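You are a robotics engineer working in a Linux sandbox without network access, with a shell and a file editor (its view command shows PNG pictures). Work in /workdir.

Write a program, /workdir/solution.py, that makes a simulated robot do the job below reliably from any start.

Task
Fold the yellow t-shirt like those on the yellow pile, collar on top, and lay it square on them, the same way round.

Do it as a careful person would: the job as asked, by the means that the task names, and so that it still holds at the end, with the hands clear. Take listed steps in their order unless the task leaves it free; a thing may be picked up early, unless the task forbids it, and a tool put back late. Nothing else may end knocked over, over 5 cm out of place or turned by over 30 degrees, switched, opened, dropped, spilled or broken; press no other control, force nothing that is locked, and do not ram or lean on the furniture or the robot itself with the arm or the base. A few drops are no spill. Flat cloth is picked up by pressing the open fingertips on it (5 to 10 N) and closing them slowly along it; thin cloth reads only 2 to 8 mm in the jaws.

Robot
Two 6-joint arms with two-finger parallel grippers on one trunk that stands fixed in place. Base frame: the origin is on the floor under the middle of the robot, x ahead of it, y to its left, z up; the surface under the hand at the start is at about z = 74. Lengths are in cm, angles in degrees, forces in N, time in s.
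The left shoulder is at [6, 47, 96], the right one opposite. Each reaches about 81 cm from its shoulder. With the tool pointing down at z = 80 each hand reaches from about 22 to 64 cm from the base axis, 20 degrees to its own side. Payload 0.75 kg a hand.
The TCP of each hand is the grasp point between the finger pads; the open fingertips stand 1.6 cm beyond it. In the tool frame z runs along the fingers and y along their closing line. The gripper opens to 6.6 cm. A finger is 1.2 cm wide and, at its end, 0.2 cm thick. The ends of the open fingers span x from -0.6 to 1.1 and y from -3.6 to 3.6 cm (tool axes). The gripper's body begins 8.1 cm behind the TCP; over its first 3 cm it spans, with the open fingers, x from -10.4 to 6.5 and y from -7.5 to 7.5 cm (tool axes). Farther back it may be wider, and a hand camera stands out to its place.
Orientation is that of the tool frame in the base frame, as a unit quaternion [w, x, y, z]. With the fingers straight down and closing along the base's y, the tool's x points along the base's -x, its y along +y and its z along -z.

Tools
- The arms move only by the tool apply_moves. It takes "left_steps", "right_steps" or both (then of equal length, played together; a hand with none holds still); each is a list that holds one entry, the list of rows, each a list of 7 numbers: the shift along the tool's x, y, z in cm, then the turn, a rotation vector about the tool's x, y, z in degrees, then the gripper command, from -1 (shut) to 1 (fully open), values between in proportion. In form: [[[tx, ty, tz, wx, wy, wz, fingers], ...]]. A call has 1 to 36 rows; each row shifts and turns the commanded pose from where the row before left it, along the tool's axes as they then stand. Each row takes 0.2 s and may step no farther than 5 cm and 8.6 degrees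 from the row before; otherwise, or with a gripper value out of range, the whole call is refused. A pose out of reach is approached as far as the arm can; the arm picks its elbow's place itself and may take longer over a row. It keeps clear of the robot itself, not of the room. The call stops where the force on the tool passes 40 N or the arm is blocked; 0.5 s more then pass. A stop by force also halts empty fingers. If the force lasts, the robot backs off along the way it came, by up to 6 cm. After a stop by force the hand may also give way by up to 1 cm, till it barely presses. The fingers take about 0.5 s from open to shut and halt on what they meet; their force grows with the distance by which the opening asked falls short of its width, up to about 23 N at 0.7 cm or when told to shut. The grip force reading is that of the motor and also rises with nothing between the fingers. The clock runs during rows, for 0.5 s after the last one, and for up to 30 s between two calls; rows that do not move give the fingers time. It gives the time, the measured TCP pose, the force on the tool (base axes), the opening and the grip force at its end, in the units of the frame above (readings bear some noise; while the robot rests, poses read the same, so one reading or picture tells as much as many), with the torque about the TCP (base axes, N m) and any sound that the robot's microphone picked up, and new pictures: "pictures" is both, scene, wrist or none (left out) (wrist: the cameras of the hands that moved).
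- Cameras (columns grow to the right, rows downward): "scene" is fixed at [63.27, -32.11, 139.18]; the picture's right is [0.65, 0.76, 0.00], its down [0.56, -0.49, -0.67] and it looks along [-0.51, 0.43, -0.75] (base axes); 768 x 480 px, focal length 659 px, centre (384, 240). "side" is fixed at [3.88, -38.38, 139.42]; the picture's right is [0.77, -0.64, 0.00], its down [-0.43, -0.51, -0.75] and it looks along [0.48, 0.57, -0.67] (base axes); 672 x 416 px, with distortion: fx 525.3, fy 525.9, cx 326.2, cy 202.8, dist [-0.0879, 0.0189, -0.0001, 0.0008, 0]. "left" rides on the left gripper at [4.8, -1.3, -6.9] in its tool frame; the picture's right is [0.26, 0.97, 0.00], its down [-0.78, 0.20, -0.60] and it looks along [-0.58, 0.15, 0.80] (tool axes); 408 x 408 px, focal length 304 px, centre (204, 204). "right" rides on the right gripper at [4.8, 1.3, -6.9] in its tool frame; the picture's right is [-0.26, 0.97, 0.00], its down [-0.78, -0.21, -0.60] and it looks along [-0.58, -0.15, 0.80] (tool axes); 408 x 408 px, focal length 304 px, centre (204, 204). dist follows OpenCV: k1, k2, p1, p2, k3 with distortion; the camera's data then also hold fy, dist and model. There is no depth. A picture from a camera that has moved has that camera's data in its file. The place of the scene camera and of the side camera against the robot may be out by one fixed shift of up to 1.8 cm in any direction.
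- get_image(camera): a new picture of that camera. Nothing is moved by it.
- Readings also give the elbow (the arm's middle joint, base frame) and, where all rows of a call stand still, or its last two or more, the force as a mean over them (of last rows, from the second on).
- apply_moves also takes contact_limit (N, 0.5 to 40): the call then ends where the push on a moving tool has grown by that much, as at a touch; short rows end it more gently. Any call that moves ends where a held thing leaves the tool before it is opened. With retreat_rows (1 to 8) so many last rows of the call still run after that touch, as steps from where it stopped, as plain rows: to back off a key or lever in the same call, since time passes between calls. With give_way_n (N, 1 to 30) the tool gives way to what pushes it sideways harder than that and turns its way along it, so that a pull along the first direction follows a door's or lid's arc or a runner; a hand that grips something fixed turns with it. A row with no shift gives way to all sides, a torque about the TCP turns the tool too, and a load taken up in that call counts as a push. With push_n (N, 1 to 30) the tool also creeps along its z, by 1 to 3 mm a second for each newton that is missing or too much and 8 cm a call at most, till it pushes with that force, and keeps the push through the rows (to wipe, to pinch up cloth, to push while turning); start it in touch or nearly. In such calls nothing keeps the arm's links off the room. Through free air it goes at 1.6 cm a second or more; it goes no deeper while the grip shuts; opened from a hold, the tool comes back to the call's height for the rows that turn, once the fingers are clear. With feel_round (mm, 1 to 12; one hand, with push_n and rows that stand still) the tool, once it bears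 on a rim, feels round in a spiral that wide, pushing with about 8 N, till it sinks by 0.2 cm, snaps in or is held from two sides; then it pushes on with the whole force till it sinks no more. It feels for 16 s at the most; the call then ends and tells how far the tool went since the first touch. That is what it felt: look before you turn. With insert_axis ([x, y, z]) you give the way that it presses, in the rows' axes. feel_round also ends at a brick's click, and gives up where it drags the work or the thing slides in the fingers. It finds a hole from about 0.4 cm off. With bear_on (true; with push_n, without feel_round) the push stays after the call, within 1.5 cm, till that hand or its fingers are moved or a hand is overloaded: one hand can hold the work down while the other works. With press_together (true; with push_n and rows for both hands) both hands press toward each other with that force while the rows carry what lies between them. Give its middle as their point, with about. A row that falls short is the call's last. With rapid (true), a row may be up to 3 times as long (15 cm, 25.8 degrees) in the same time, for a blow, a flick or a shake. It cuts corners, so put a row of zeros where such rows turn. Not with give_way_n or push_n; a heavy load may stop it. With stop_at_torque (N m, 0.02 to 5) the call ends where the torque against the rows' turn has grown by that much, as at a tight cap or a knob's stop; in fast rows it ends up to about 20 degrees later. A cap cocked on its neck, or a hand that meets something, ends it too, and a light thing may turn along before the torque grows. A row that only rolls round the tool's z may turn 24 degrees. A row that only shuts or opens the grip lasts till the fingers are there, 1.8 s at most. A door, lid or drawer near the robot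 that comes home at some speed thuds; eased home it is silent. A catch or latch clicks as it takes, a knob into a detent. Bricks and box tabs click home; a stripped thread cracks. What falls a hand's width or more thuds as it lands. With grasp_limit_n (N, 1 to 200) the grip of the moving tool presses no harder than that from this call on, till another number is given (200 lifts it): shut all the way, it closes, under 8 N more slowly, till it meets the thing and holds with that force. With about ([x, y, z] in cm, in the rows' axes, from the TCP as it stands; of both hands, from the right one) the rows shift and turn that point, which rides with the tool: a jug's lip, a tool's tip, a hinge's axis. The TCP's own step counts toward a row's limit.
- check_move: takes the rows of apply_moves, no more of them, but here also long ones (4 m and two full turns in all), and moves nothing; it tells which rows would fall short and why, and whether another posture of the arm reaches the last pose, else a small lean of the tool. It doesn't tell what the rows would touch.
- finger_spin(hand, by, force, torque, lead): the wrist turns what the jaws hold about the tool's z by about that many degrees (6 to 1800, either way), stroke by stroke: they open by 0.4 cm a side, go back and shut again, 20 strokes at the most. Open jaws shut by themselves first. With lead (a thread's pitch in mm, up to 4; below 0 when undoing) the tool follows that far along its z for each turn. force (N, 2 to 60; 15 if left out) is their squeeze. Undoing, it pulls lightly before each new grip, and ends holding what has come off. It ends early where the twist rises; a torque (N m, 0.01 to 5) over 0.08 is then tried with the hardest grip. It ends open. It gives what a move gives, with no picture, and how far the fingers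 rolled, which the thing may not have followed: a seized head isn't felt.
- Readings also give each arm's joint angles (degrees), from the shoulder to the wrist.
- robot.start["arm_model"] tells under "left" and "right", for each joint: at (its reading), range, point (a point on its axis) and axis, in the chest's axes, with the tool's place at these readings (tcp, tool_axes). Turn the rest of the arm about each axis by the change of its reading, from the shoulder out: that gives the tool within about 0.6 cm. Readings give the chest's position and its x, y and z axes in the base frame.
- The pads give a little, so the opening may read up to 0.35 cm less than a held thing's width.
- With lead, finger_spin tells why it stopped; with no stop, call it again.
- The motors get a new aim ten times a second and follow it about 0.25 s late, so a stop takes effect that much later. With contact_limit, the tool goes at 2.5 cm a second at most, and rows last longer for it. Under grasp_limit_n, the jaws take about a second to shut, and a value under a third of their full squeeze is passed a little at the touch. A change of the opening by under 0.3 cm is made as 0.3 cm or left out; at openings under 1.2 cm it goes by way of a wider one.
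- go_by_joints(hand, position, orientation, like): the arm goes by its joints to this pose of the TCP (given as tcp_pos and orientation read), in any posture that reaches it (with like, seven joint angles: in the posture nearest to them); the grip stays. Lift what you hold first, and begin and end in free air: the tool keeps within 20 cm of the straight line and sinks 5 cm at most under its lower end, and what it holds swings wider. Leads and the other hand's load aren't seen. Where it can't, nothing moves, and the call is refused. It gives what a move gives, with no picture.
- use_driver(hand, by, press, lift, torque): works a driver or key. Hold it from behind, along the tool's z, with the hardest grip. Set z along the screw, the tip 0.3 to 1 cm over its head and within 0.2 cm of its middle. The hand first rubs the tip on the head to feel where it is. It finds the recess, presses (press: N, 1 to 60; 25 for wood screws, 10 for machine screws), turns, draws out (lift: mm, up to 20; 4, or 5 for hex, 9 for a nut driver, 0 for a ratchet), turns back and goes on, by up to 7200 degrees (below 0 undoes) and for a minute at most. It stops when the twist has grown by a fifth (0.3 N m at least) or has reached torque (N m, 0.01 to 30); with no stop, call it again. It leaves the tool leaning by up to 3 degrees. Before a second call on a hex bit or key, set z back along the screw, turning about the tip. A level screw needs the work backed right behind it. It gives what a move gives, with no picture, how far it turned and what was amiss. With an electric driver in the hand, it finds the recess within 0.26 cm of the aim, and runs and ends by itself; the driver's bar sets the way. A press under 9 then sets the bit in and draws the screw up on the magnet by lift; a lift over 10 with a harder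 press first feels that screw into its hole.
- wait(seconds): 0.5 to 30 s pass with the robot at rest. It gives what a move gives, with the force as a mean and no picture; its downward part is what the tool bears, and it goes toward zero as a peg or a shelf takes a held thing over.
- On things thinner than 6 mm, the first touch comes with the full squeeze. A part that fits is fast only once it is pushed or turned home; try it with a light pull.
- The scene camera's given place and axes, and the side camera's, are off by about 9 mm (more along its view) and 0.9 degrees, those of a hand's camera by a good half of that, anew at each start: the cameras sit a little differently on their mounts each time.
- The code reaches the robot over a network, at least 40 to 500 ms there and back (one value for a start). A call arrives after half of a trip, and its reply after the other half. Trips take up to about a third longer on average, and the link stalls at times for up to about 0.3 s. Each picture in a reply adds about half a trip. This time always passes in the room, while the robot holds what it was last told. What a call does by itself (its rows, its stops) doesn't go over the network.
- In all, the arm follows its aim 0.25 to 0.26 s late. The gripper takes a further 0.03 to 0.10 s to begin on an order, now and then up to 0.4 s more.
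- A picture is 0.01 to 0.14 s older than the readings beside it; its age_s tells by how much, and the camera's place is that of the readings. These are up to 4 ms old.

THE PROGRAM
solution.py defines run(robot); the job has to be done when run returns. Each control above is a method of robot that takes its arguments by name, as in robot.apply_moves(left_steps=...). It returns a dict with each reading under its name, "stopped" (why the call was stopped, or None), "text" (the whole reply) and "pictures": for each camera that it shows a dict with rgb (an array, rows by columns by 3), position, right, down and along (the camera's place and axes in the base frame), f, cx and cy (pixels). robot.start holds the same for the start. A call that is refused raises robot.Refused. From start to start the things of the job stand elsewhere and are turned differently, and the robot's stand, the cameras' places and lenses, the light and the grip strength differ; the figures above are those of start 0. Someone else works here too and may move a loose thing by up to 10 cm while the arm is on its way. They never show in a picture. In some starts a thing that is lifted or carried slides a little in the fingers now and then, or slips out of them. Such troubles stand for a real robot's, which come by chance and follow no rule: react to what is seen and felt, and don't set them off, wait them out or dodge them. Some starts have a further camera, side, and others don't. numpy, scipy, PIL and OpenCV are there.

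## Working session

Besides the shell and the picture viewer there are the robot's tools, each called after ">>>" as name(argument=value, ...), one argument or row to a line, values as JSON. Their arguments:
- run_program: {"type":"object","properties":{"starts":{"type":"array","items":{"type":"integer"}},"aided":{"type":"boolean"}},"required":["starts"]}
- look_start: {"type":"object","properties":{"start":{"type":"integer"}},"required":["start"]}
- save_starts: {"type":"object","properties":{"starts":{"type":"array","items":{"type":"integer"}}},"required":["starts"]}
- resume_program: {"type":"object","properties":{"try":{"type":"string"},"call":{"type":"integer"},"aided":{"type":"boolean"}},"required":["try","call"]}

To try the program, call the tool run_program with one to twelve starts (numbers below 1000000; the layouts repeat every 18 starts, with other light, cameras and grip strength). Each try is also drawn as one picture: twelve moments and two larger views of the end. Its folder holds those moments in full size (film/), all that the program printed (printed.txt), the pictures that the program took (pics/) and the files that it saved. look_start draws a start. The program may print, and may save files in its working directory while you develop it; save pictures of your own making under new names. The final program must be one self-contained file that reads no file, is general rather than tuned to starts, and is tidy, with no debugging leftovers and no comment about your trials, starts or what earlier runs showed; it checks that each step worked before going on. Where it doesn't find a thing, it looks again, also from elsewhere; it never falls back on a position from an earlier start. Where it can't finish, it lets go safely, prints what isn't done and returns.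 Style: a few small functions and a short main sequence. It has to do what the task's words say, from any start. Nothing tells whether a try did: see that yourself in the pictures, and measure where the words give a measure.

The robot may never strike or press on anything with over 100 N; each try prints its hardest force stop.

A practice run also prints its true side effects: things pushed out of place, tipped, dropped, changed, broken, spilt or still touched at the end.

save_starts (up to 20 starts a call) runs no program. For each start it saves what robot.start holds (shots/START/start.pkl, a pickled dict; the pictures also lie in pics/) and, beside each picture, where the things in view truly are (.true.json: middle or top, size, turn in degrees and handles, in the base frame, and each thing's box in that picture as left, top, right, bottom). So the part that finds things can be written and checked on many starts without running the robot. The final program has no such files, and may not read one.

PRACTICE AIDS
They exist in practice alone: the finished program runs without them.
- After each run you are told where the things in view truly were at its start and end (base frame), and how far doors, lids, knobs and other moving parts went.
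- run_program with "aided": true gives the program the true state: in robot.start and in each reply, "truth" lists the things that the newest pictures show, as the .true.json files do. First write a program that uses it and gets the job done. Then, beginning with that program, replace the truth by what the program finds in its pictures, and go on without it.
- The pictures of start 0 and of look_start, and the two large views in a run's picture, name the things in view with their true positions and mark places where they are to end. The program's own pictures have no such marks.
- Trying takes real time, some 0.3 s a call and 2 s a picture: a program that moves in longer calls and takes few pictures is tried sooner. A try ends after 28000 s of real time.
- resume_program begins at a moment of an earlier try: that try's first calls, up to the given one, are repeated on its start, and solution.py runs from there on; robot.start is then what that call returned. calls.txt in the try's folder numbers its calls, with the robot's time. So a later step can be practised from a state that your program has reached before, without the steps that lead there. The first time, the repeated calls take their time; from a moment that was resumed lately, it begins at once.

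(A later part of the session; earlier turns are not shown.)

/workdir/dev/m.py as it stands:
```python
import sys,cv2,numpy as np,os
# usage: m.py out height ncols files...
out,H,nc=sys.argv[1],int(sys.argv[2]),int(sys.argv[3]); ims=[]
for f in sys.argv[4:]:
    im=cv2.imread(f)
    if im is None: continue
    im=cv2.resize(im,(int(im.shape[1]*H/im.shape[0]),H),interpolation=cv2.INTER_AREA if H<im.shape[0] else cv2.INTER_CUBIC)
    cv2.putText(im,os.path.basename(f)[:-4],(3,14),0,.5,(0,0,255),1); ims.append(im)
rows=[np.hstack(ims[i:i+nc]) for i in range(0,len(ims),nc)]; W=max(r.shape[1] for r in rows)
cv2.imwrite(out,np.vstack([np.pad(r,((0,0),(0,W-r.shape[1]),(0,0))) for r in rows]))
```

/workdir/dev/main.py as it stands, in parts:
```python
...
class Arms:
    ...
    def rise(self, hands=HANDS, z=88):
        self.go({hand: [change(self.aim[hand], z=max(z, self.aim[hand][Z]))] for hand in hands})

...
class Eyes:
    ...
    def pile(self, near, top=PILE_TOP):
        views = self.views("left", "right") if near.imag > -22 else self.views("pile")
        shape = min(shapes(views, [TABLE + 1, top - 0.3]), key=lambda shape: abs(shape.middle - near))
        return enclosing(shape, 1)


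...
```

>>> run_program(
  starts=[0,2,7,10,12,14,8,16,13,6],
  aided=true,
)

```text
start 0: the program ran to its end; ended at 263 s after 95 calls; force stops 0; side effects: none; picture: runs/014_start0/film.png
truly, at the start (base frame, cm): yellow t-shirt middle [42.2, -7.2, 74.2], its own corners (two of the hem, then the upper outer ends) [[66.1, -22.8, 74.2], [64.6, 10.4, 74.2], [29.6, 17.4, 74.3], [31.9, -33.0, 74.3]], the middle of its top edge [21.9, -8.2, 74.2], 100% lying open; folded yellow t-shirt middle [37.2, -45.5, 77.1], turned -57.0 degrees; letter cube middle [26.1, 32.8, 75.6], turned -86.0 degrees; round bead middle [30.5, 35.2, 75.7], turned -74.0 degrees; folded yellow t-shirt middle [37.5, -46.6, 75.0], turned -59.0 degrees; beadable pen middle [40.8, 40.0, 83.0], turned -90.0 degrees; letter cube middle [26.1, 37.6, 75.6], turned -90.0 degrees; end ball middle [30.5, 40.0, 75.7], turned -90.0 degrees; pin board middle [28.3, 40.0, 74.7], turned -90.0 degrees; letter cube middle [26.1, 42.4, 75.6], turned -94.0 degrees; round bead middle [30.5, 44.8, 75.7], turned -82.0 degrees; letter cube middle [26.1, 47.2, 75.6], turned -98.0 degrees
truly, at the end (base frame, cm): yellow t-shirt middle [36.5, -48.9, 79.2], its own corners (two of the hem, then the upper outer ends) [[36.5, -45.4, 78.6], [36.4, -59.3, 77.4], [38.7, -39.9, 78.7], [44.7, -44.4, 78.4]], the middle of its top edge [48.5, -40.3, 76.8], 35% lying open; letter cube middle [26.1, 32.8, 75.6], turned -86.0 degrees; folded yellow t-shirt middle [37.3, -46.1, 77.1], turned -50.0 degrees; round bead middle [30.5, 35.2, 75.7], turned -74.0 degrees; beadable pen middle [40.8, 40.0, 83.0], turned -90.0 degrees; letter cube middle [26.1, 37.6, 75.6], turned -90.0 degrees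; end ball middle [30.5, 40.0, 75.7], turned -90.0 degrees; folded yellow t-shirt middle [37.7, -45.3, 75.0], turned -54.0 degrees; letter cube middle [26.1, 42.4, 75.6], turned -94.0 degrees; pin board middle [28.3, 40.0, 74.7], turned -90.0 degrees

start 2: the program ran to its end; ended at 179 s after 62 calls; force stops 1, the hardest at 54 N; side effects: club pile was pushed out of place; club pile is still touched; picture: runs/014_start2/film.png
truly, at the start (base frame, cm): yellow t-shirt middle [41.7, 2.0, 74.2], its own corners (two of the hem, then the upper outer ends) [[65.7, -13.4, 74.2], [63.9, 19.8, 74.2], [28.9, 26.6, 74.3], [31.5, -23.8, 74.3]], the middle of its top edge [21.4, 0.9, 74.2], 100% lying open; letter cube middle [26.1, 37.8, 75.6], turned -86.0 degrees; round bead middle [30.5, 40.2, 75.7], turned -74.0 degrees; beadable pen middle [40.8, 45.0, 83.0], turned -90.0 degrees; folded yellow t-shirt middle [34.1, -44.0, 77.1], turned -75.0 degrees; letter cube middle [26.1, 42.6, 75.6], turned -90.0 degrees; end ball middle [30.5, 45.0, 75.7], turned -90.0 degrees; folded yellow t-shirt middle [34.3, -44.3, 75.0], turned -77.0 degrees; pin board middle [28.3, 45.0, 74.7], turned -90.0 degrees; letter cube middle [26.1, 47.4, 75.6], turned -94.0 degrees; round bead middle [30.5, 49.8, 75.7], turned -82.0 degrees
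truly, at the end (base frame, cm): yellow t-shirt middle [57.2, -4.0, 75.3], its own corners (two of the hem, then the upper outer ends) [[48.4, -2.0, 74.2], [49.8, -10.3, 74.1], [62.2, -0.2, 74.5], [62.8, -7.6, 74.1]], the middle of its top edge [72.1, -3.1, 74.2], 31% lying open; folded yellow t-shirt middle [35.8, -5.6, 75.0], turned -89.0 degrees; folded yellow t-shirt middle [35.9, -4.8, 76.8], turned -89.0 degrees; letter cube middle [26.1, 37.8, 75.6], turned -86.0 degrees; round bead middle [30.5, 40.2, 75.7], turned -74.0 degrees; letter cube middle [26.1, 42.6, 75.6], turned -90.0 degrees; pin board middle [28.3, 45.0, 74.7], turned -90.0 degrees; end ball middle [30.5, 45.0, 75.7], turned -90.0 degrees

start 7: the program ran to its end; ended at 155 s after 53 calls; force stops 0; side effects: club pile was pushed out of place; picture: runs/014_start7/film.png
truly, at the start (base frame, cm): yellow t-shirt middle [41.7, 2.0, 74.2], its own corners (two of the hem, then the upper outer ends) [[65.7, -13.5, 74.2], [63.9, 19.8, 74.2], [28.9, 26.6, 74.3], [31.5, -23.8, 74.3]], the middle of its top edge [21.4, 0.9, 74.2], 100% lying open; beadable pen middle [40.8, 45.0, 83.0], turned -90.0 degrees; end ball middle [30.5, 45.0, 75.7], turned -90.0 degrees; pin board middle [28.3, 45.0, 74.7], turned -90.0 degrees; round bead middle [30.5, 49.8, 75.7], turned -82.0 degrees; leaflet middle [74.2, 41.5, 87.3], turned -90.0 degrees; letter cube middle [26.1, 52.2, 75.6], turned -98.0 degrees
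truly, at the end (base frame, cm): yellow t-shirt middle [57.1, -3.4, 75.3], its own corners (two of the hem, then the upper outer ends) [[48.4, 0.3, 74.1], [49.2, -7.1, 74.2], [62.3, 1.6, 74.5], [63.0, -7.5, 74.1]], the middle of its top edge [72.1, -3.4, 74.2], 32% lying open; folded yellow t-shirt middle [37.6, -5.0, 77.1], turned -97.0 degrees; folded yellow t-shirt middle [37.7, -6.6, 75.0], turned -94.0 degrees; beadable pen middle [40.8, 45.0, 83.0], turned -90.0 degrees

start 10: the program ran to its end; ended at 172 s after 56 calls; force stops 0; side effects: club pile was pushed out of place; picture: runs/014_start10/film.png
truly, at the start (base frame, cm): yellow t-shirt middle [41.7, 2.0, 74.2], its own corners (two of the hem, then the upper outer ends) [[65.7, -13.5, 74.2], [63.9, 19.8, 74.2], [28.9, 26.6, 74.3], [31.5, -23.8, 74.3]], the middle of its top edge [21.4, 0.9, 74.2], 100% lying open; letter cube middle [26.1, 37.8, 75.6], turned -86.0 degrees; round bead middle [30.5, 40.2, 75.7], turned -74.0 degrees; beadable pen middle [40.8, 45.0, 83.0], turned -90.0 degrees; letter cube middle [26.1, 42.6, 75.6], turned -90.0 degrees; end ball middle [30.5, 45.0, 75.7], turned -90.0 degrees; pin board middle [28.3, 45.0, 74.7], turned -90.0 degrees; folded yellow t-shirt middle [37.8, -45.2, 77.1], turned -109.0 degrees; letter cube middle [26.1, 47.4, 75.6], turned -94.0 degrees; round bead middle [30.5, 49.8, 75.7], turned -82.0 degrees; folded yellow t-shirt middle [37.3, -45.8, 75.0], turned -111.0 degrees; letter cube middle [26.1, 52.2, 75.6], turned -98.0 degrees
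truly, at the end (base frame, cm): yellow t-shirt middle [57.3, -0.1, 75.6], its own corners (two of the hem, then the upper outer ends) [[55.7, 4.7, 74.1], [53.1, -3.0, 74.1], [61.9, 1.3, 74.1], [60.1, 3.8, 76.6]], the middle of its top edge [70.8, -3.4, 74.2], 29% lying open; folded yellow t-shirt middle [37.0, -4.6, 77.1], turned -87.0 degrees; folded yellow t-shirt middle [37.4, -5.3, 75.0], turned -86.0 degrees; letter cube middle [26.1, 37.8, 75.6], turned -86.0 degrees; round bead middle [30.5, 40.2, 75.7], turned -74.0 degrees; beadable pen middle [40.8, 45.0, 83.0], turned -90.0 degrees; leaflet middle [74.2, 41.5, 87.3], turned -90.0 degrees; letter cube middle [26.1, 42.6, 75.6], turned -90.0 degrees

start 12: the program ran to its end; ended at 153 s after 54 calls; force stops 0; side effects: club pile was pushed out of place; club pile is still touched; picture: runs/014_start12/film.png
truly, at the start (base frame, cm): yellow t-shirt middle [41.7, 2.0, 74.2], its own corners (two of the hem, then the upper outer ends) [[65.7, -13.5, 74.2], [63.9, 19.8, 74.2], [28.9, 26.6, 74.3], [31.5, -23.8, 74.3]], the middle of its top edge [21.4, 0.9, 74.2], 100% lying open; letter cube middle [26.1, 37.8, 75.6], turned -86.0 degrees; round bead middle [30.5, 40.2, 75.7], turned -74.0 degrees; beadable pen middle [40.8, 45.0, 83.0], turned -90.0 degrees; letter cube middle [26.1, 42.6, 75.6], turned -90.0 degrees; folded yellow t-shirt middle [41.6, -41.2, 77.1], turned -82.0 degrees; pin board middle [28.3, 45.0, 74.7], turned -90.0 degrees; folded yellow t-shirt middle [41.8, -41.4, 75.0], turned -84.0 degrees; round bead middle [30.5, 49.8, 75.7], turned -82.0 degrees
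truly, at the end (base frame, cm): yellow t-shirt middle [56.5, -2.0, 75.5], its own corners (two of the hem, then the upper outer ends) [[51.6, 0.5, 75.2], [51.5, -4.0, 74.1], [62.6, -2.2, 74.5], [64.5, -1.0, 74.1]], the middle of its top edge [71.3, -4.5, 74.2], 30% lying open; folded yellow t-shirt middle [35.9, -4.9, 77.0], turned -86.0 degrees; folded yellow t-shirt middle [36.4, -5.5, 75.0], turned -86.0 degrees; letter cube middle [26.1, 37.8, 75.6], turned -86.0 degrees; round bead middle [30.5, 40.2, 75.7], turned -74.0 degrees; beadable pen middle [40.8, 45.0, 83.0], turned -90.0 degrees; letter cube middle [26.1, 42.6, 75.6], turned -90.0 degrees

start 14: the program ran to its end; ended at 167 s after 58 calls; force stops 0; side effects: club pile was pushed out of place; picture: runs/014_start14/film.png
truly, at the start (base frame, cm): yellow t-shirt middle [41.7, 2.0, 74.2], its own corners (two of the hem, then the upper outer ends) [[65.7, -13.5, 74.2], [63.9, 19.8, 74.2], [28.9, 26.6, 74.3], [31.5, -23.8, 74.3]], the middle of its top edge [21.4, 0.9, 74.2], 100% lying open; letter cube middle [26.1, 37.8, 75.6], turned -86.0 degrees; round bead middle [30.5, 40.2, 75.7], turned -74.0 degrees; beadable pen middle [40.8, 45.0, 83.0], turned -90.0 degrees; letter cube middle [26.1, 42.6, 75.6], turned -90.0 degrees; end ball middle [30.5, 45.0, 75.7], turned -90.0 degrees; pin board middle [28.3, 45.0, 74.7], turned -90.0 degrees; letter cube middle [26.1, 47.4, 75.6], turned -94.0 degrees; round bead middle [30.5, 49.8, 75.7], turned -82.0 degrees; letter cube middle [26.1, 52.2, 75.6], turned -98.0 degrees; folded yellow t-shirt middle [37.1, -38.7, 77.1], turned -88.0 degrees
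truly, at the end (base frame, cm): yellow t-shirt middle [49.3, -4.6, 75.6], its own corners (two of the hem, then the upper outer ends) [[42.5, -0.6, 74.1], [43.0, -7.5, 74.1], [53.7, 2.0, 74.5], [53.6, -4.2, 75.4]], the middle of its top edge [63.2, -5.0, 74.2], 27% lying open; folded yellow t-shirt middle [31.3, -6.3, 77.1], turned -86.0 degrees; folded yellow t-shirt middle [32.2, -7.1, 75.0], turned -88.0 degrees; letter cube middle [26.1, 37.8, 75.6], turned -86.0 degrees; round bead middle [30.5, 40.2, 75.7], turned -74.0 degrees; beadable pen middle [40.8, 45.0, 83.0], turned -90.0 degrees; letter cube middle [26.1, 42.6, 75.6], turned -90.0 degrees

start 8: the program ran to its end; ended at 191 s after 68 calls; force stops 0; side effects: club pile was pushed out of place; picture: runs/014_start8/film.png
truly, at the start (base frame, cm): yellow t-shirt middle [41.7, 2.0, 74.2], its own corners (two of the hem, then the upper outer ends) [[65.7, -13.5, 74.2], [63.9, 19.8, 74.2], [28.9, 26.6, 74.3], [31.5, -23.8, 74.3]], the middle of its top edge [21.4, 0.9, 74.2], 100% lying open; letter cube middle [26.1, 37.8, 75.6], turned -86.0 degrees; round bead middle [30.5, 40.2, 75.7], turned -74.0 degrees; letter cube middle [26.1, 42.6, 75.6], turned -90.0 degrees
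truly, at the end (base frame, cm): yellow t-shirt middle [47.9, -3.8, 76.0], its own corners (two of the hem, then the upper outer ends) [[44.0, -0.1, 74.8], [45.3, -8.1, 74.5], [51.0, 1.0, 74.5], [49.0, -3.7, 74.1]], the middle of its top edge [60.4, -3.4, 74.2], 27% lying open; folded yellow t-shirt middle [31.9, -6.4, 75.0], turned -86.0 degrees; folded yellow t-shirt middle [30.1, -5.8, 77.1], turned -86.0 degrees; letter cube middle [26.1, 37.8, 75.6], turned -86.0 degrees; round bead middle [30.5, 40.2, 75.7], turned -74.0 degrees; beadable pen middle [40.8, 45.0, 83.0], turned -90.0 degrees

start 16: the program ran to its end; ended at 176 s after 58 calls; force stops 0; side effects: club pile was pushed out of place; picture: runs/014_start16/film.png
truly, at the start (base frame, cm): yellow t-shirt middle [41.7, -3.0, 74.2], its own corners (two of the hem, then the upper outer ends) [[65.7, -18.5, 74.2], [63.9, 14.8, 74.2], [28.9, 21.6, 74.3], [31.5, -28.8, 74.3]], the middle of its top edge [21.4, -4.1, 74.2], 100% lying open; letter cube middle [26.1, 32.8, 75.6], turned -86.0 degrees; round bead middle [30.5, 35.2, 75.7], turned -74.0 degrees; beadable pen middle [40.8, 40.0, 83.0], turned -90.0 degrees; letter cube middle [26.1, 37.6, 75.6], turned -90.0 degrees; end ball middle [30.5, 40.0, 75.7], turned -90.0 degrees; pin board middle [28.3, 40.0, 74.7], turned -90.0 degrees; letter cube middle [26.1, 42.4, 75.6], turned -94.0 degrees; round bead middle [30.5, 44.8, 75.7], turned -82.0 degrees; letter cube middle [26.1, 47.2, 75.6], turned -98.0 degrees; folded yellow t-shirt middle [39.0, -47.8, 77.1], turned -103.0 degrees
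truly, at the end (base frame, cm): yellow t-shirt middle [48.8, -2.3, 75.7], its own corners (two of the hem, then the upper outer ends) [[40.2, 3.0, 74.2], [43.3, -0.5, 76.9], [52.7, -2.6, 74.5], [52.8, -5.7, 74.1]], the middle of its top edge [62.5, -6.8, 74.2], 27% lying open; folded yellow t-shirt middle [31.2, -6.3, 77.1], turned -89.0 degrees; folded yellow t-shirt middle [32.1, -7.2, 75.0], turned -89.0 degrees; letter cube middle [26.1, 32.8, 75.6], turned -86.0 degrees; beadable pen middle [40.8, 40.0, 83.0], turned -90.0 degrees; round bead middle [30.5, 35.2, 75.7], turned -74.0 degrees; letter cube middle [26.1, 37.6, 75.6], turned -90.0 degrees; end ball middle [30.5, 40.0, 75.7], turned -90.0 degrees; letter cube middle [26.1, 42.4, 75.6], turned -94.0 degrees; pin board middle [28.3, 40.0, 74.7], turned -90.0 degrees

start 13: the program ran to its end; ended at 152 s after 52 calls; force stops 1, the hardest at 40 N; side effects: none; picture: runs/014_start13/film.png
truly, at the start (base frame, cm): yellow t-shirt middle [41.7, 2.0, 74.2], its own corners (two of the hem, then the upper outer ends) [[65.7, -13.5, 74.2], [63.9, 19.8, 74.2], [28.9, 26.6, 74.3], [31.5, -23.8, 74.3]], the middle of its top edge [21.4, 0.9, 74.2], 100% lying open; folded yellow t-shirt middle [35.8, -37.7, 77.1], turned -58.0 degrees; folded yellow t-shirt middle [36.1, -38.9, 75.0], turned -61.0 degrees; letter cube middle [26.1, 37.8, 75.6], turned -86.0 degrees; round bead middle [30.5, 40.2, 75.7], turned -74.0 degrees; letter cube middle [26.1, 42.6, 75.6], turned -90.0 degrees
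truly, at the end (base frame, cm): yellow t-shirt middle [56.3, -3.2, 75.4], its own corners (two of the hem, then the upper outer ends) [[47.3, -1.2, 74.1], [47.9, -7.8, 74.1], [62.0, 0.1, 75.1], [61.5, 2.2, 75.1]], the middle of its top edge [71.1, -4.1, 74.2], 30% lying open; folded yellow t-shirt middle [39.0, -37.1, 75.0], turned -60.0 degrees; folded yellow t-shirt middle [39.0, -35.8, 77.1], turned -58.0 degrees; letter cube middle [26.1, 37.8, 75.6], turned -86.0 degrees; round bead middle [30.5, 40.2, 75.7], turned -74.0 degrees; beadable pen middle [40.8, 45.0, 83.0], turned -90.0 degrees; letter cube middle [26.1, 42.6, 75.6], turned -90.0 degrees

start 6: the program ran to its end; ended at 162 s after 53 calls; force stops 0; side effects: club pile was pushed out of place; picture: runs/014_start6/film.png
truly, at the start (base frame, cm): yellow t-shirt middle [41.7, 2.0, 74.2], its own corners (two of the hem, then the upper outer ends) [[65.7, -13.5, 74.2], [63.9, 19.8, 74.2], [28.9, 26.6, 74.3], [31.5, -23.8, 74.3]], the middle of its top edge [21.4, 0.9, 74.2], 100% lying open; letter cube middle [26.1, 37.8, 75.6], turned -86.0 degrees; round bead middle [30.5, 40.2, 75.7], turned -74.0 degrees; beadable pen middle [40.8, 45.0, 83.0], turned -90.0 degrees; letter cube middle [26.1, 42.6, 75.6], turned -90.0 degrees; end ball middle [30.5, 45.0, 75.7], turned -90.0 degrees; pin board middle [28.3, 45.0, 74.7], turned -90.0 degrees; letter cube middle [26.1, 47.4, 75.6], turned -94.0 degrees; round bead middle [30.5, 49.8, 75.7], turned -82.0 degrees
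truly, at the end (base frame, cm): yellow t-shirt middle [56.7, 3.7, 75.3], its own corners (two of the hem, then the upper outer ends) [[48.0, 11.3, 74.2], [47.6, 8.9, 76.2], [64.3, 2.4, 74.5], [61.4, -2.4, 74.1]], the middle of its top edge [67.4, -6.4, 74.2], 33% lying open; folded yellow t-shirt middle [37.5, -3.0, 77.1], turned -93.0 degrees; folded yellow t-shirt middle [37.8, -4.2, 75.0], turned -91.0 degrees; leaflet middle [74.2, 41.5, 87.3], turned -90.0 degrees; letter cube middle [26.1, 37.8, 75.6], turned -86.0 degrees; beadable pen middle [40.8, 45.0, 83.0], turned -90.0 degrees; round bead middle [30.5, 40.2, 75.7], turned -74.0 degrees; letter cube middle [26.1, 42.6, 75.6], turned -90.0 degrees
```

```bash
cd /workdir; for s in 0 2 7 10 12 14 8 16 13 6; do echo "=== $s"; grep -E 'ERR|Trouble:|Error|PILE|SNAP' runs/014_start$s/log.txt | cut -c1-250 | sed 's/; the commanded.*//; s/(the readings.*//'; grep PINCH runs/014_start$s/log.txt | sed 's/PINCH//' | tr -d "\n'"; echo; done
```

```text
=== 0
PILE 37.6-45.4j 34.5
PILE 44.6-40.5j 36.6
PILE 34.3-4.9j 6.8
SNAP 66 [([68.2, -3.1, 74.2], [[48.0, -2.6, 74.2], [45.5, -11.4, 79.1], [58.7, 2.3, 74.7], [59.6, -6.5, 74.1]]), ([34.6, -4.4], -85.0), ([34.5, -5.0], -85.0)]
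SNAP 67 [([58.1, -4.6, 74.2], [[47.3, -1.6, 76.9], [40.1, -11.8, 78.9], [49.6, 1.5, 75.3], [49.5, -6.7, 74.1]]), ([34.6, -4.4], -85.0), ([34.5, -5.0], -85.0)]
SNAP 68 [([47.2, -5.5, 75.4], [[35.9, -2.8, 78.9], [26.9, -13.9, 79.4], [40.7, 0.6, 78.7], [43.2, -6.7, 78.3]]), ([34.6, -4.4], -85.0), ([34.5, -5.0], -85.0)]
SNAP 69 [([47.1, -5.8, 76.5], [[35.0, -2.9, 78.7], [26.2, -14.3, 78.2], [39.9, 0.4, 78.7], [42.2, -6.9, 78.3]]), ([34.6, -4.4], -85.0), ([34.5, -5.0], -85.0)]
PILE 34.5-6.1j 6.3
PILE 36.1-15.0j 6.4
PILE 44.7-41.7j 35.8
PILE 38.1-47.1j 41.9
 {l: 0.59, r: 0.55} {l: 0.31, r: 0.27} {l: 0.66, r: 0.9} {l: 0.86, r: 0.86}
=== 2
PILE 33.3-44.5j 16.6
PILE 34.5-4.8j 2.5
 62 take/pinch/hover t=179 l [ 24.8   1.   75.6 -84.5  -1.2  26.1   0.2] off [0.2 0.  2.4 0.1 0.1 0.6] F [-2.8  3.6  7.4] w 3.86 ERR stopped in row 4 (right hand): the force on the tool passed its limit at 54 N 
 62 take/pinch/hover t=179 r [ 25.8 -12.1  75.6  91.4  -3.2  19.7   0.2] off [ 0.1  0.5  1.8 -1.1 -0.3  1.6] F [-3.9 -5.2 10.1] w 3.83 ERR stopped in row 4 (right hand): the force on the tool passed its limit at 54 N 
<run_path>.Trouble: stopped in row 4 (right hand): the force on the tool passed its limit at 54 N 
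 {l: 0.34, r: 0.33} {l: 0.31, r: 0.23} {r: 0.49} {l: 0.49, r: 0.62} {l: 0.7}
=== 7
PILE 45.7-44.6j 19.9
PILE 49.1-3.5j 4.6
 53 move_pile/push/hover t=155 r [ 63.   -3.   78.6 181.9   3.8 -49.4   1. ] off [-0.9  1.   1.5  0.9 -3.   0.2] F [-5.1 -5.9  1.4] w 6.6 ERR right hand out of reach, approached as far as the arm can: row 18 (row 18: joint 2 at its end (1 is at the s
<run_path>.Trouble: right hand out of reach, approached as far as the arm can: row 18 (row 18: joint 2 at its end (1 is at the shoulder); short by 2.0 cm and 3.0 degrees)
 {l: 0.3, r: 0.32} {l: 0.28, r: 0.25} {l: 0.71, r: 0.69}
=== 10
PILE 37.5-45.0j -21.8
PILE 47.4-2.3j 7.7
 56 move_pile/push/hover t=172 r [ 61.3  -0.8  78.6 187.    0.6 -44.9   1. ] off [-0.8  0.8  0.9  0.8 -2.3  0.7] F [-5.4 -7.3  1. ] w 6.6 ERR right hand out of reach, approached as far as the arm can: row 18 (row 18: joint 2 at its end (1 is at the s
<run_path>.Trouble: right hand out of reach, approached as far as the arm can: row 18 (row 18: joint 2 at its end (1 is at the shoulder); short by 1.5 cm and 2.0 degrees)
 {l: 0.32, r: 0.35} {l: 0.32, r: 0.57} {l: 0.46, r: 0.62} {l: 0.85}
=== 12
PILE 40.9-40.8j 9.5
PILE 46.3-2.9j 3.9
 54 move_pile/push/hover t=152 r [ 60.2  -1.7  75.2 183.9  -3.4 -40.8   1. ] off [-0.4  0.6  1.4  0.5 -0.3  0.2] F [2.8 2.3 2.4] w 6.6 ERR right hand out of reach, approached as far as the arm can: row 3 (row 3: joint 2 at its end (1 is at the should
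<run_path>.Trouble: right hand out of reach, approached as far as the arm can: row 3 (row 3: joint 2 at its end (1 is at the shoulder); short by 1.3 cm and 0.0 degrees)
 {l: 0.27, r: 0.34} {l: 0.31, r: 0.34} {l: 0.65, r: 0.75}
=== 14
PILE 36.5-38.5j -0.0
PILE 46.1-4.2j 5.1
 58 pile/views/rise t=167 l [ 28.  24. 115. -92.  11.  -8.   1.] off [-0.2 -0.4 -0.7 -0.5 -1.1 -0.8] F [-0.4 -0.1  0.5] w 6.57 ERR right hand out of reach, approached as far as the arm can: row 3 (row 3: the arm is stretched; short by 3.1 cm and 0.0 
 58 pile/views/rise t=167 r [ 50.1  -5.3  88.  181.3   2.1  -4.7   1. ] off [-1.3  0.2 -4.4  0.7  0.9  1.6] F [-0.9 -0.8 -2.1] w 6.57 ERR right hand out of reach, approached as far as the arm can: row 3 (row 3: the arm is stretched; short by 3.1 cm a
<run_path>.Trouble: right hand out of reach, approached as far as the arm can: row 3 (row 3: the arm is stretched; short by 3.1 cm and 0.0 degrees)
 {l: 0.3, r: 0.34} {l: 0.3, r: 0.34} {l: 0.65, r: 0.72}
=== 8
PILE 39.6-43.0j -31.0
PILE 34.0-40.1j -28.6
PILE 46.7-3.9j 4.1
 68 pile/views/rise t=191 l [ 28.  24. 115. -92.  11.  -8.   1.] off [ 0.  -0.2 -0.3 -0.5 -0.2 -1.1] F [ 0.3 -0.1 -0.2] w 6.6 ERR right hand out of reach, approached as far as the arm can: row 2 (row 2: joint 2 at its end (1 is at the shoulder); shor
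 68 pile/views/rise t=191 r [ 50.5  -4.6  88.  180.9   1.   -5.2   1. ] off [-1.4  0.3 -5.9  1.1  0.9  1.3] F [-0.7  0.  -0.3] w 6.6 ERR right hand out of reach, approached as far as the arm can: row 2 (row 2: joint 2 at its end (1 is at the shoulder
<run_path>.Trouble: right hand out of reach, approached as far as the arm can: row 2 (row 2: joint 2 at its end (1 is at the shoulder); short by 0.8 cm and 0.0 degrees)
 {l: 0.37, r: 0.2} {r: 0.48} {l: 0.34, r: 0.34} {l: 0.71, r: 0.65}
=== 16
PILE 39.0-46.4j -14.7
PILE 46.4-3.2j 7.8
 58 pile/views/rise t=176 l [ 28.  24. 115. -92.  11.  -8.   1.] off [ 0.1 -0.2 -0.4 -0.2 -1.1 -1.1] F [-0.1 -0.4  1.2] w 6.55 ERR right hand out of reach, approached as far as the arm can: row 3 (row 3: joint 2 at its end (1 is at the shoulder); sho
 58 pile/views/rise t=176 r [ 49.6  -4.7  88.  184.5   3.4  -5.6   1. ] off [-0.7 -0.1 -4.2  0.6  0.8  1.1] F [-2.4 -1.5 -0.3] w 6.6 ERR right hand out of reach, approached as far as the arm can: row 3 (row 3: joint 2 at its end (1 is at the shoulder
<run_path>.Trouble: right hand out of reach, approached as far as the arm can: row 3 (row 3: joint 2 at its end (1 is at the shoulder); short by 3.1 cm and 0.0 degrees)
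 {l: 0.3, r: 0.35} {l: 0.33, r: 0.25} {l: 0.5, r: 0.65}
=== 13
PILE 35.7-38.0j 31.0
 52 move_pile/push t=152 r [ 40.7 -38.7  75.2  45.4   1.3  -0.9   1. ] off [-11.1  -6.   -0.4 -11.9   0.5  -0.8] F [ 1.9  0.6 -1.5] w 6.55 ERR stopped in row 7 (right hand): the force on the tool passed its limit at 40 N 
<run_path>.Trouble: stopped in row 7 (right hand): the force on the tool passed its limit at 40 N 
 {l: 0.33, r: 0.33} {l: 0.22, r: 0.3} {l: 0.37} {l: 0.59, r: 0.7}
=== 6
PILE 50.7-38.0j 14.7
PILE 46.8+0.9j 6.4
 53 move_pile/push/hover t=162 r [ 60.3   5.7  78.6 184.    3.3 -41.5   1. ] off [ -0.7   0.9   5.9   1.1 -30.6  -0.1] F [1.4 0.6 1.4] w 6.59 ERR right hand out of reach, approached as far as the arm can: row 19 (row 19: joint 2 at its end (1 is at t
<run_path>.Trouble: right hand out of reach, approached as far as the arm can: row 19 (row 19: joint 2 at its end (1 is at the shoulder); short by 1.2 cm and 6.0 degrees)
 {l: 0.35, r: 0.57} {l: 0.34, r: 0.35} {l: 0.66, r: 0.69}
```

```bash
cd /workdir; python3 dev/m.py /tmp/a.png 310 4 runs/014_start0/L07.png runs/014_start2/L07.png runs/014_start7/L07.png runs/014_start10/L07.png runs/014_start12/L07.png runs/014_start8/L07.png runs/014_start16/L07.png runs/014_start6/L07.png runs/014_start0/L10.png runs/014_start0/L12.png runs/014_start0/L15.png runs/014_start14/L09.png; for s in 0 2 7 10 12 14 8 16 13 6; do grep -E 'LOOK (6|7) ' runs/014_start$s/log.txt | cut -c25-140 | sed "s/, (\[.*//; s/, 74\.[12]\]/]/g" | tr -d "\n'"; echo; done
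```

```text
oth [(neck, [73.3, -1.5], hem, [[31.3, -3.5], [31.2, -10.6]], top, 76.3)oth [(neck, [72.1, -2.1], hem, [[48.9, -1.7], [48.6, -8.8]], top, 78.9)]
oth [(neck, [73.3, -3.8], hem, [[30.7, -2.3], [31.2, -10.7]], top, 76.4)oth [(neck, [72.1, -3.1], hem, [[48.4, -2.0], [49.8, -10.3]], top, 78.6)
oth [(neck, [73.2, -2.1], hem, [[31.2, -3.6], [32.0, -14.2]], top, 76.5)]oth [(neck, [72.1, -3.3], hem, [[48.0, -0.5], [48.6, -11.1]], top, 78.8)]
oth [(neck, [72.5, -0.4], hem, [[30.6, -2.1], [31.7, -8.8]], top, 77.1)]oth [(neck, [70.5, -2.5], hem, [[54.0, 1.9], [53.3, -6.9]], top, 78.5)]
oth [(neck, [72.2, -3.4], hem, [[32.0, -4.1], [31.6, -7.9]], top, 77.3)oth [(neck, [71.2, -4.3], hem, [[51.7, -1.1, 74.3], [51.0, -6.8]], top, 78.9)
oth [(neck, [72.7, -3.4], hem, [[30.5, -1.6], [30.8, -6.8]], top, 76.3)oth [(neck, [71.0, -3.9], hem, [[47.1, 0.1], [48.6, -6.8]], top, 78.9)
oth [(neck, [73.1, -1.2], hem, [[31.6, -1.2], [31.3, -7.7]], top, 76.4)oth [(neck, [70.3, -1.8], hem, [[53.0, 0.9], [55.3, -6.8]], top, 79.1)]
oth [(neck, [72.3, -3.7], hem, [[29.9, -1.2], [30.8, -10.3]], top, 76.7)]oth [(neck, [71.2, -4.2], hem, [[46.8, 1.0], [47.2, -8.3]], top, 78.4)]
oth [(neck, [72.3, -3.6], hem, [[30.6, -2.3], [30.5, -8.5]], top, 76.7)oth [(neck, [71.1, -4.1], hem, [[47.3, -1.2], [47.9, -7.8]], top, 79.4)
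oth [(neck, [72.7, -3.9], hem, [[31.5, -0.5], [30.0, -9.7]], top, 76.7)]oth [(neck, [71.1, -4.5], hem, [[44.8, 1.0], [44.8, -10.4]], top, 77.6)]
```

View /tmp/a.png

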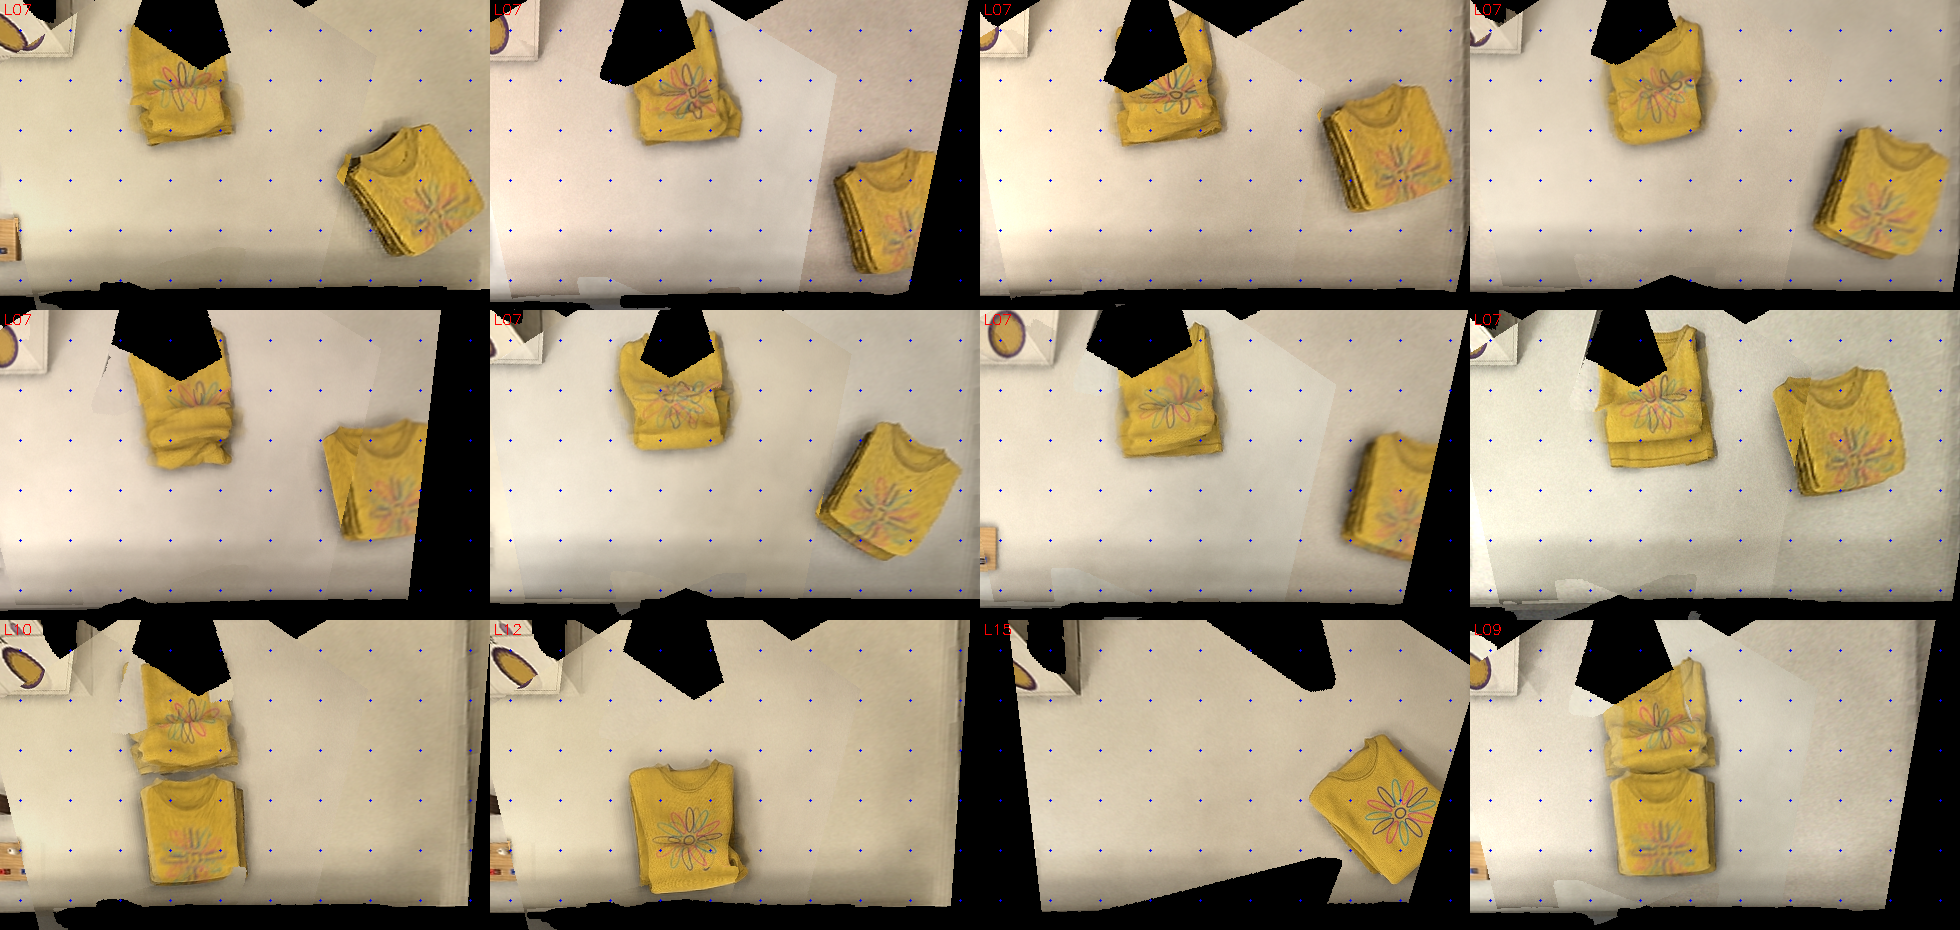

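```bash
cd /workdir
for s in 0 13 8 7 2 16; do echo "== $s"; grep -E '[0-9] (move_pile/)?push t=' runs/014_start$s/log.txt | cut -c1-140 | sed 's/move_pile\///; s/push t=[0-9]*//; s/  */ /g; s/w 6.*//' | head -$([ $s = 0 ] && echo 15 || echo 3); done; grep -E 'LOOK 1[0-9]' runs/014_start0/log.txt | sed "s/.*'top'//"
```

```text
== 0
 48 r [ 26.1 -53.3 75.2 35.8 -0.5 1. 1. ] off [ 0.1 0. -0. 0.6 0.4 -0.6] F [ 1.6 -0.2 2.3] 
 49 r [ 35.2 -47. 75.2 35.8 -0.2 1.1 1. ] off [-0.7 -0.4 -0.2 -1. 0.3 -0.3] F [-5.6 -2.4 6.6] 
 50 r [ 32.8 -48.5 76. 34.8 0.1 0.8 1. ] off [ 0.4 0.5 -0.5 0.8 0.3 -0.1] F [ 2.4 -0.5 -1.8] 
 55 r [ 49.4 -51.8 75.2 127.9 -1.1 -0.3 1. ] off [ 0.6 0.6 -0.3 0.7 -0.3 -0.3] F [ 0. -0.1 1.4] 
 56 r [ 33.2 -14.1 74.9 94.3 -0.3 1.1 1. ] off [ 0.2 -0.9 -0.7 -0.3 0.3 -0.9] F [-2. -4.6 3.3] 
 57 r [ 33.5 -17. 76. 94. -0. 0.2 1. ] off [-0.2 0.5 -0.7 0.3 0.3 -0.2] F [ 3. 1.9 -2.6] 
 75 l [ 33.2 5.8 75.2 -84.5 3.1 6. 1. ] off [-0.4 0.1 -0.9 -0.6 -0.2 -0.6] F [0.2 0.1 1. ] 
 76 l [ 34.4 -5.2 74.3 -84.5 3.2 6.3 1. ] off [ 0.4 0.7 0.4 0.6 -0.2 -0.4] F [-3.4 8.2 4.1] 
 77 l [ 34.6 -2.5 76. -83.9 3. 5.9 1. ] off [-0.9 -0.2 -1.6 -0.7 -0.6 -1.2] F [ 3.7 -6.1 -2.8] 
 82 r [ 33.8 -3.3 75.2 -82.3 0.2 5.9 1. ] off [-0.2 -0.2 -1.1 0.2 -0.5 0.7] F [-0.9 -0.2 1.9] 
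 83 r [ 36.1 -34.3 74.1 -54.2 1.1 6.7 1. ] off [-0.4 0.5 0.1 0.2 -0.5 -0.7] F [ 1.6 1.3 -2.1] 
 84 r [ 34.6 -32.2 76. -54. 0.6 6. 1. ] off [ 0.2 -0.2 -0. -0.1 0.2 0.2] F [ 3.5 1.7 -2.4] 
 90 r [ 57. -35. 75.2 -142.9 -0.1 5.9 1. ] off [ 0. -0.5 0.2 -0.4 -0.1 -0.7] F [-0.7 0.3 0.4] 
 91 r [ 48.5 -40.1 75.4 -144.2 -0. 5.9 1. ] off [-0.1 0.5 -1.2 0.8 -0.2 0.2] F [7. 2.5 1.1] 
 92 r [ 50.1 -38.5 76. -143.4 -0.2 6.1 1. ] off [-0.4 -0.7 -0.1 -0.6 -0. 0.6] F [-2.9 -1.1 -0.2] 
== 13
 51 r [ 24.8 -46.9 75.2 30.4 1.3 -0.9 1. ] off [ 0. -0.1 0. 0.6 -0.1 -0.4] F [-0.8 0.3 1.2] 
 52 r [ 40.7 -38.7 75.2 45.4 1.3 -0.9 1. ] off [-11.1 -6. -0.4 -11.9 0.5 -0.8] F [ 1.9 0.6 -1.5] 
== 8
 51 r [ 51.5 -50.2 75.2 147.2 -0.3 1.2 1. ] off [-0.2 0.3 -0.4 0.4 0.6 0.2] F [ 0. -0.5 1.2] 
 52 r [ 44.7 -46.1 74.8 147.2 -0.2 1.2 1. ] off [-0.2 -0.5 -0.8 -0.3 0.4 0.4] F [ 4.8 -0.7 1. ] 
 53 r [ 46.2 -47.6 76. 146.9 0.2 1.6 1. ] off [-0.7 0.4 -0.7 0.2 0.4 1. ] F [ 0.9 -0.4 -2.7] 
== 7
 48 r [ 49.4 -56. 75.2 107.1 2. -6.3 1. ] off [-0.2 0. -0.8 -0.1 -0. 0.1] F [1.7 0.8 1.2] 
 49 r [ 35.6 -14. 74.4 90.3 -5.7 -3.4 1. ] off [ 0.4 -1.2 -0.3 -0.5 0.2 -1.1] F [-2.6 -7. 4.2] 
 50 r [ 36.1 -17.1 76. 89.7 -5.5 -4.5 1. ] off [-0.5 0.9 -0.9 1. 0.4 -0.2] F [ 2.3 3.1 -2.9] 
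== 2
 54 r [ 34. -56.7 75.2 103.6 2. -3.4 1. ] off [-0.2 -0.1 -0.5 0.1 0. 0.2] F [1. 0. 1.1] 
 55 r [ 33.2 -14.1 74.7 90.1 -3.1 -2.4 1. ] off [-0.1 -0.7 -0.6 0.1 0.3 -1.1] F [-2.4 -5. 3.9] 
 56 r [ 33.2 -16.8 76. 90.2 -2.8 -3.5 1. ] off [-0.3 0.4 -1. 0.2 0.2 -0.4] F [ 1.4 2.8 -1.8] 
== 16
 48 r [ 38.5 -58.6 75.2 76.1 0.2 -3.1 1. ] off [-0.2 0.1 -0.1 0.3 0.6 -0.5] F [-0.1 0. 1.2] 
 49 r [ 38.7 -13.8 75.1 93.8 -2.2 -2.2 1. ] off [ 0.2 -1. 0. -0.3 -0.1 -0.7] F [-2.8 -5.2 4.7] 
 50 r [ 39. -16.8 76. 93.5 -2.3 -2.9 1. ] off [-0.5 0.3 -1.1 0.2 1. -0.8] F [ 3. 3.3 -2.6] 
, 78.9), ([34.6, -4.4, 77.1], -85.0)]
, 78.9), ([34.6, -4.4, 77.1], -85.0)]
, 82.4), ([34.6, -4.4, 77.1], -85.0)]
, 82.3), ([36.1, -13.9, 77.1], -85.0), ([35.4, -13.2, 75.0], -85.0)]
, 82.3), ([43.3, -41.3, 77.1], -57.0), ([42.3, -41.8, 75.0], -58.0)]
, 82.2), ([37.3, -46.1, 77.1], -50.0), ([37.7, -45.3, 75.0], -54.0)]
```

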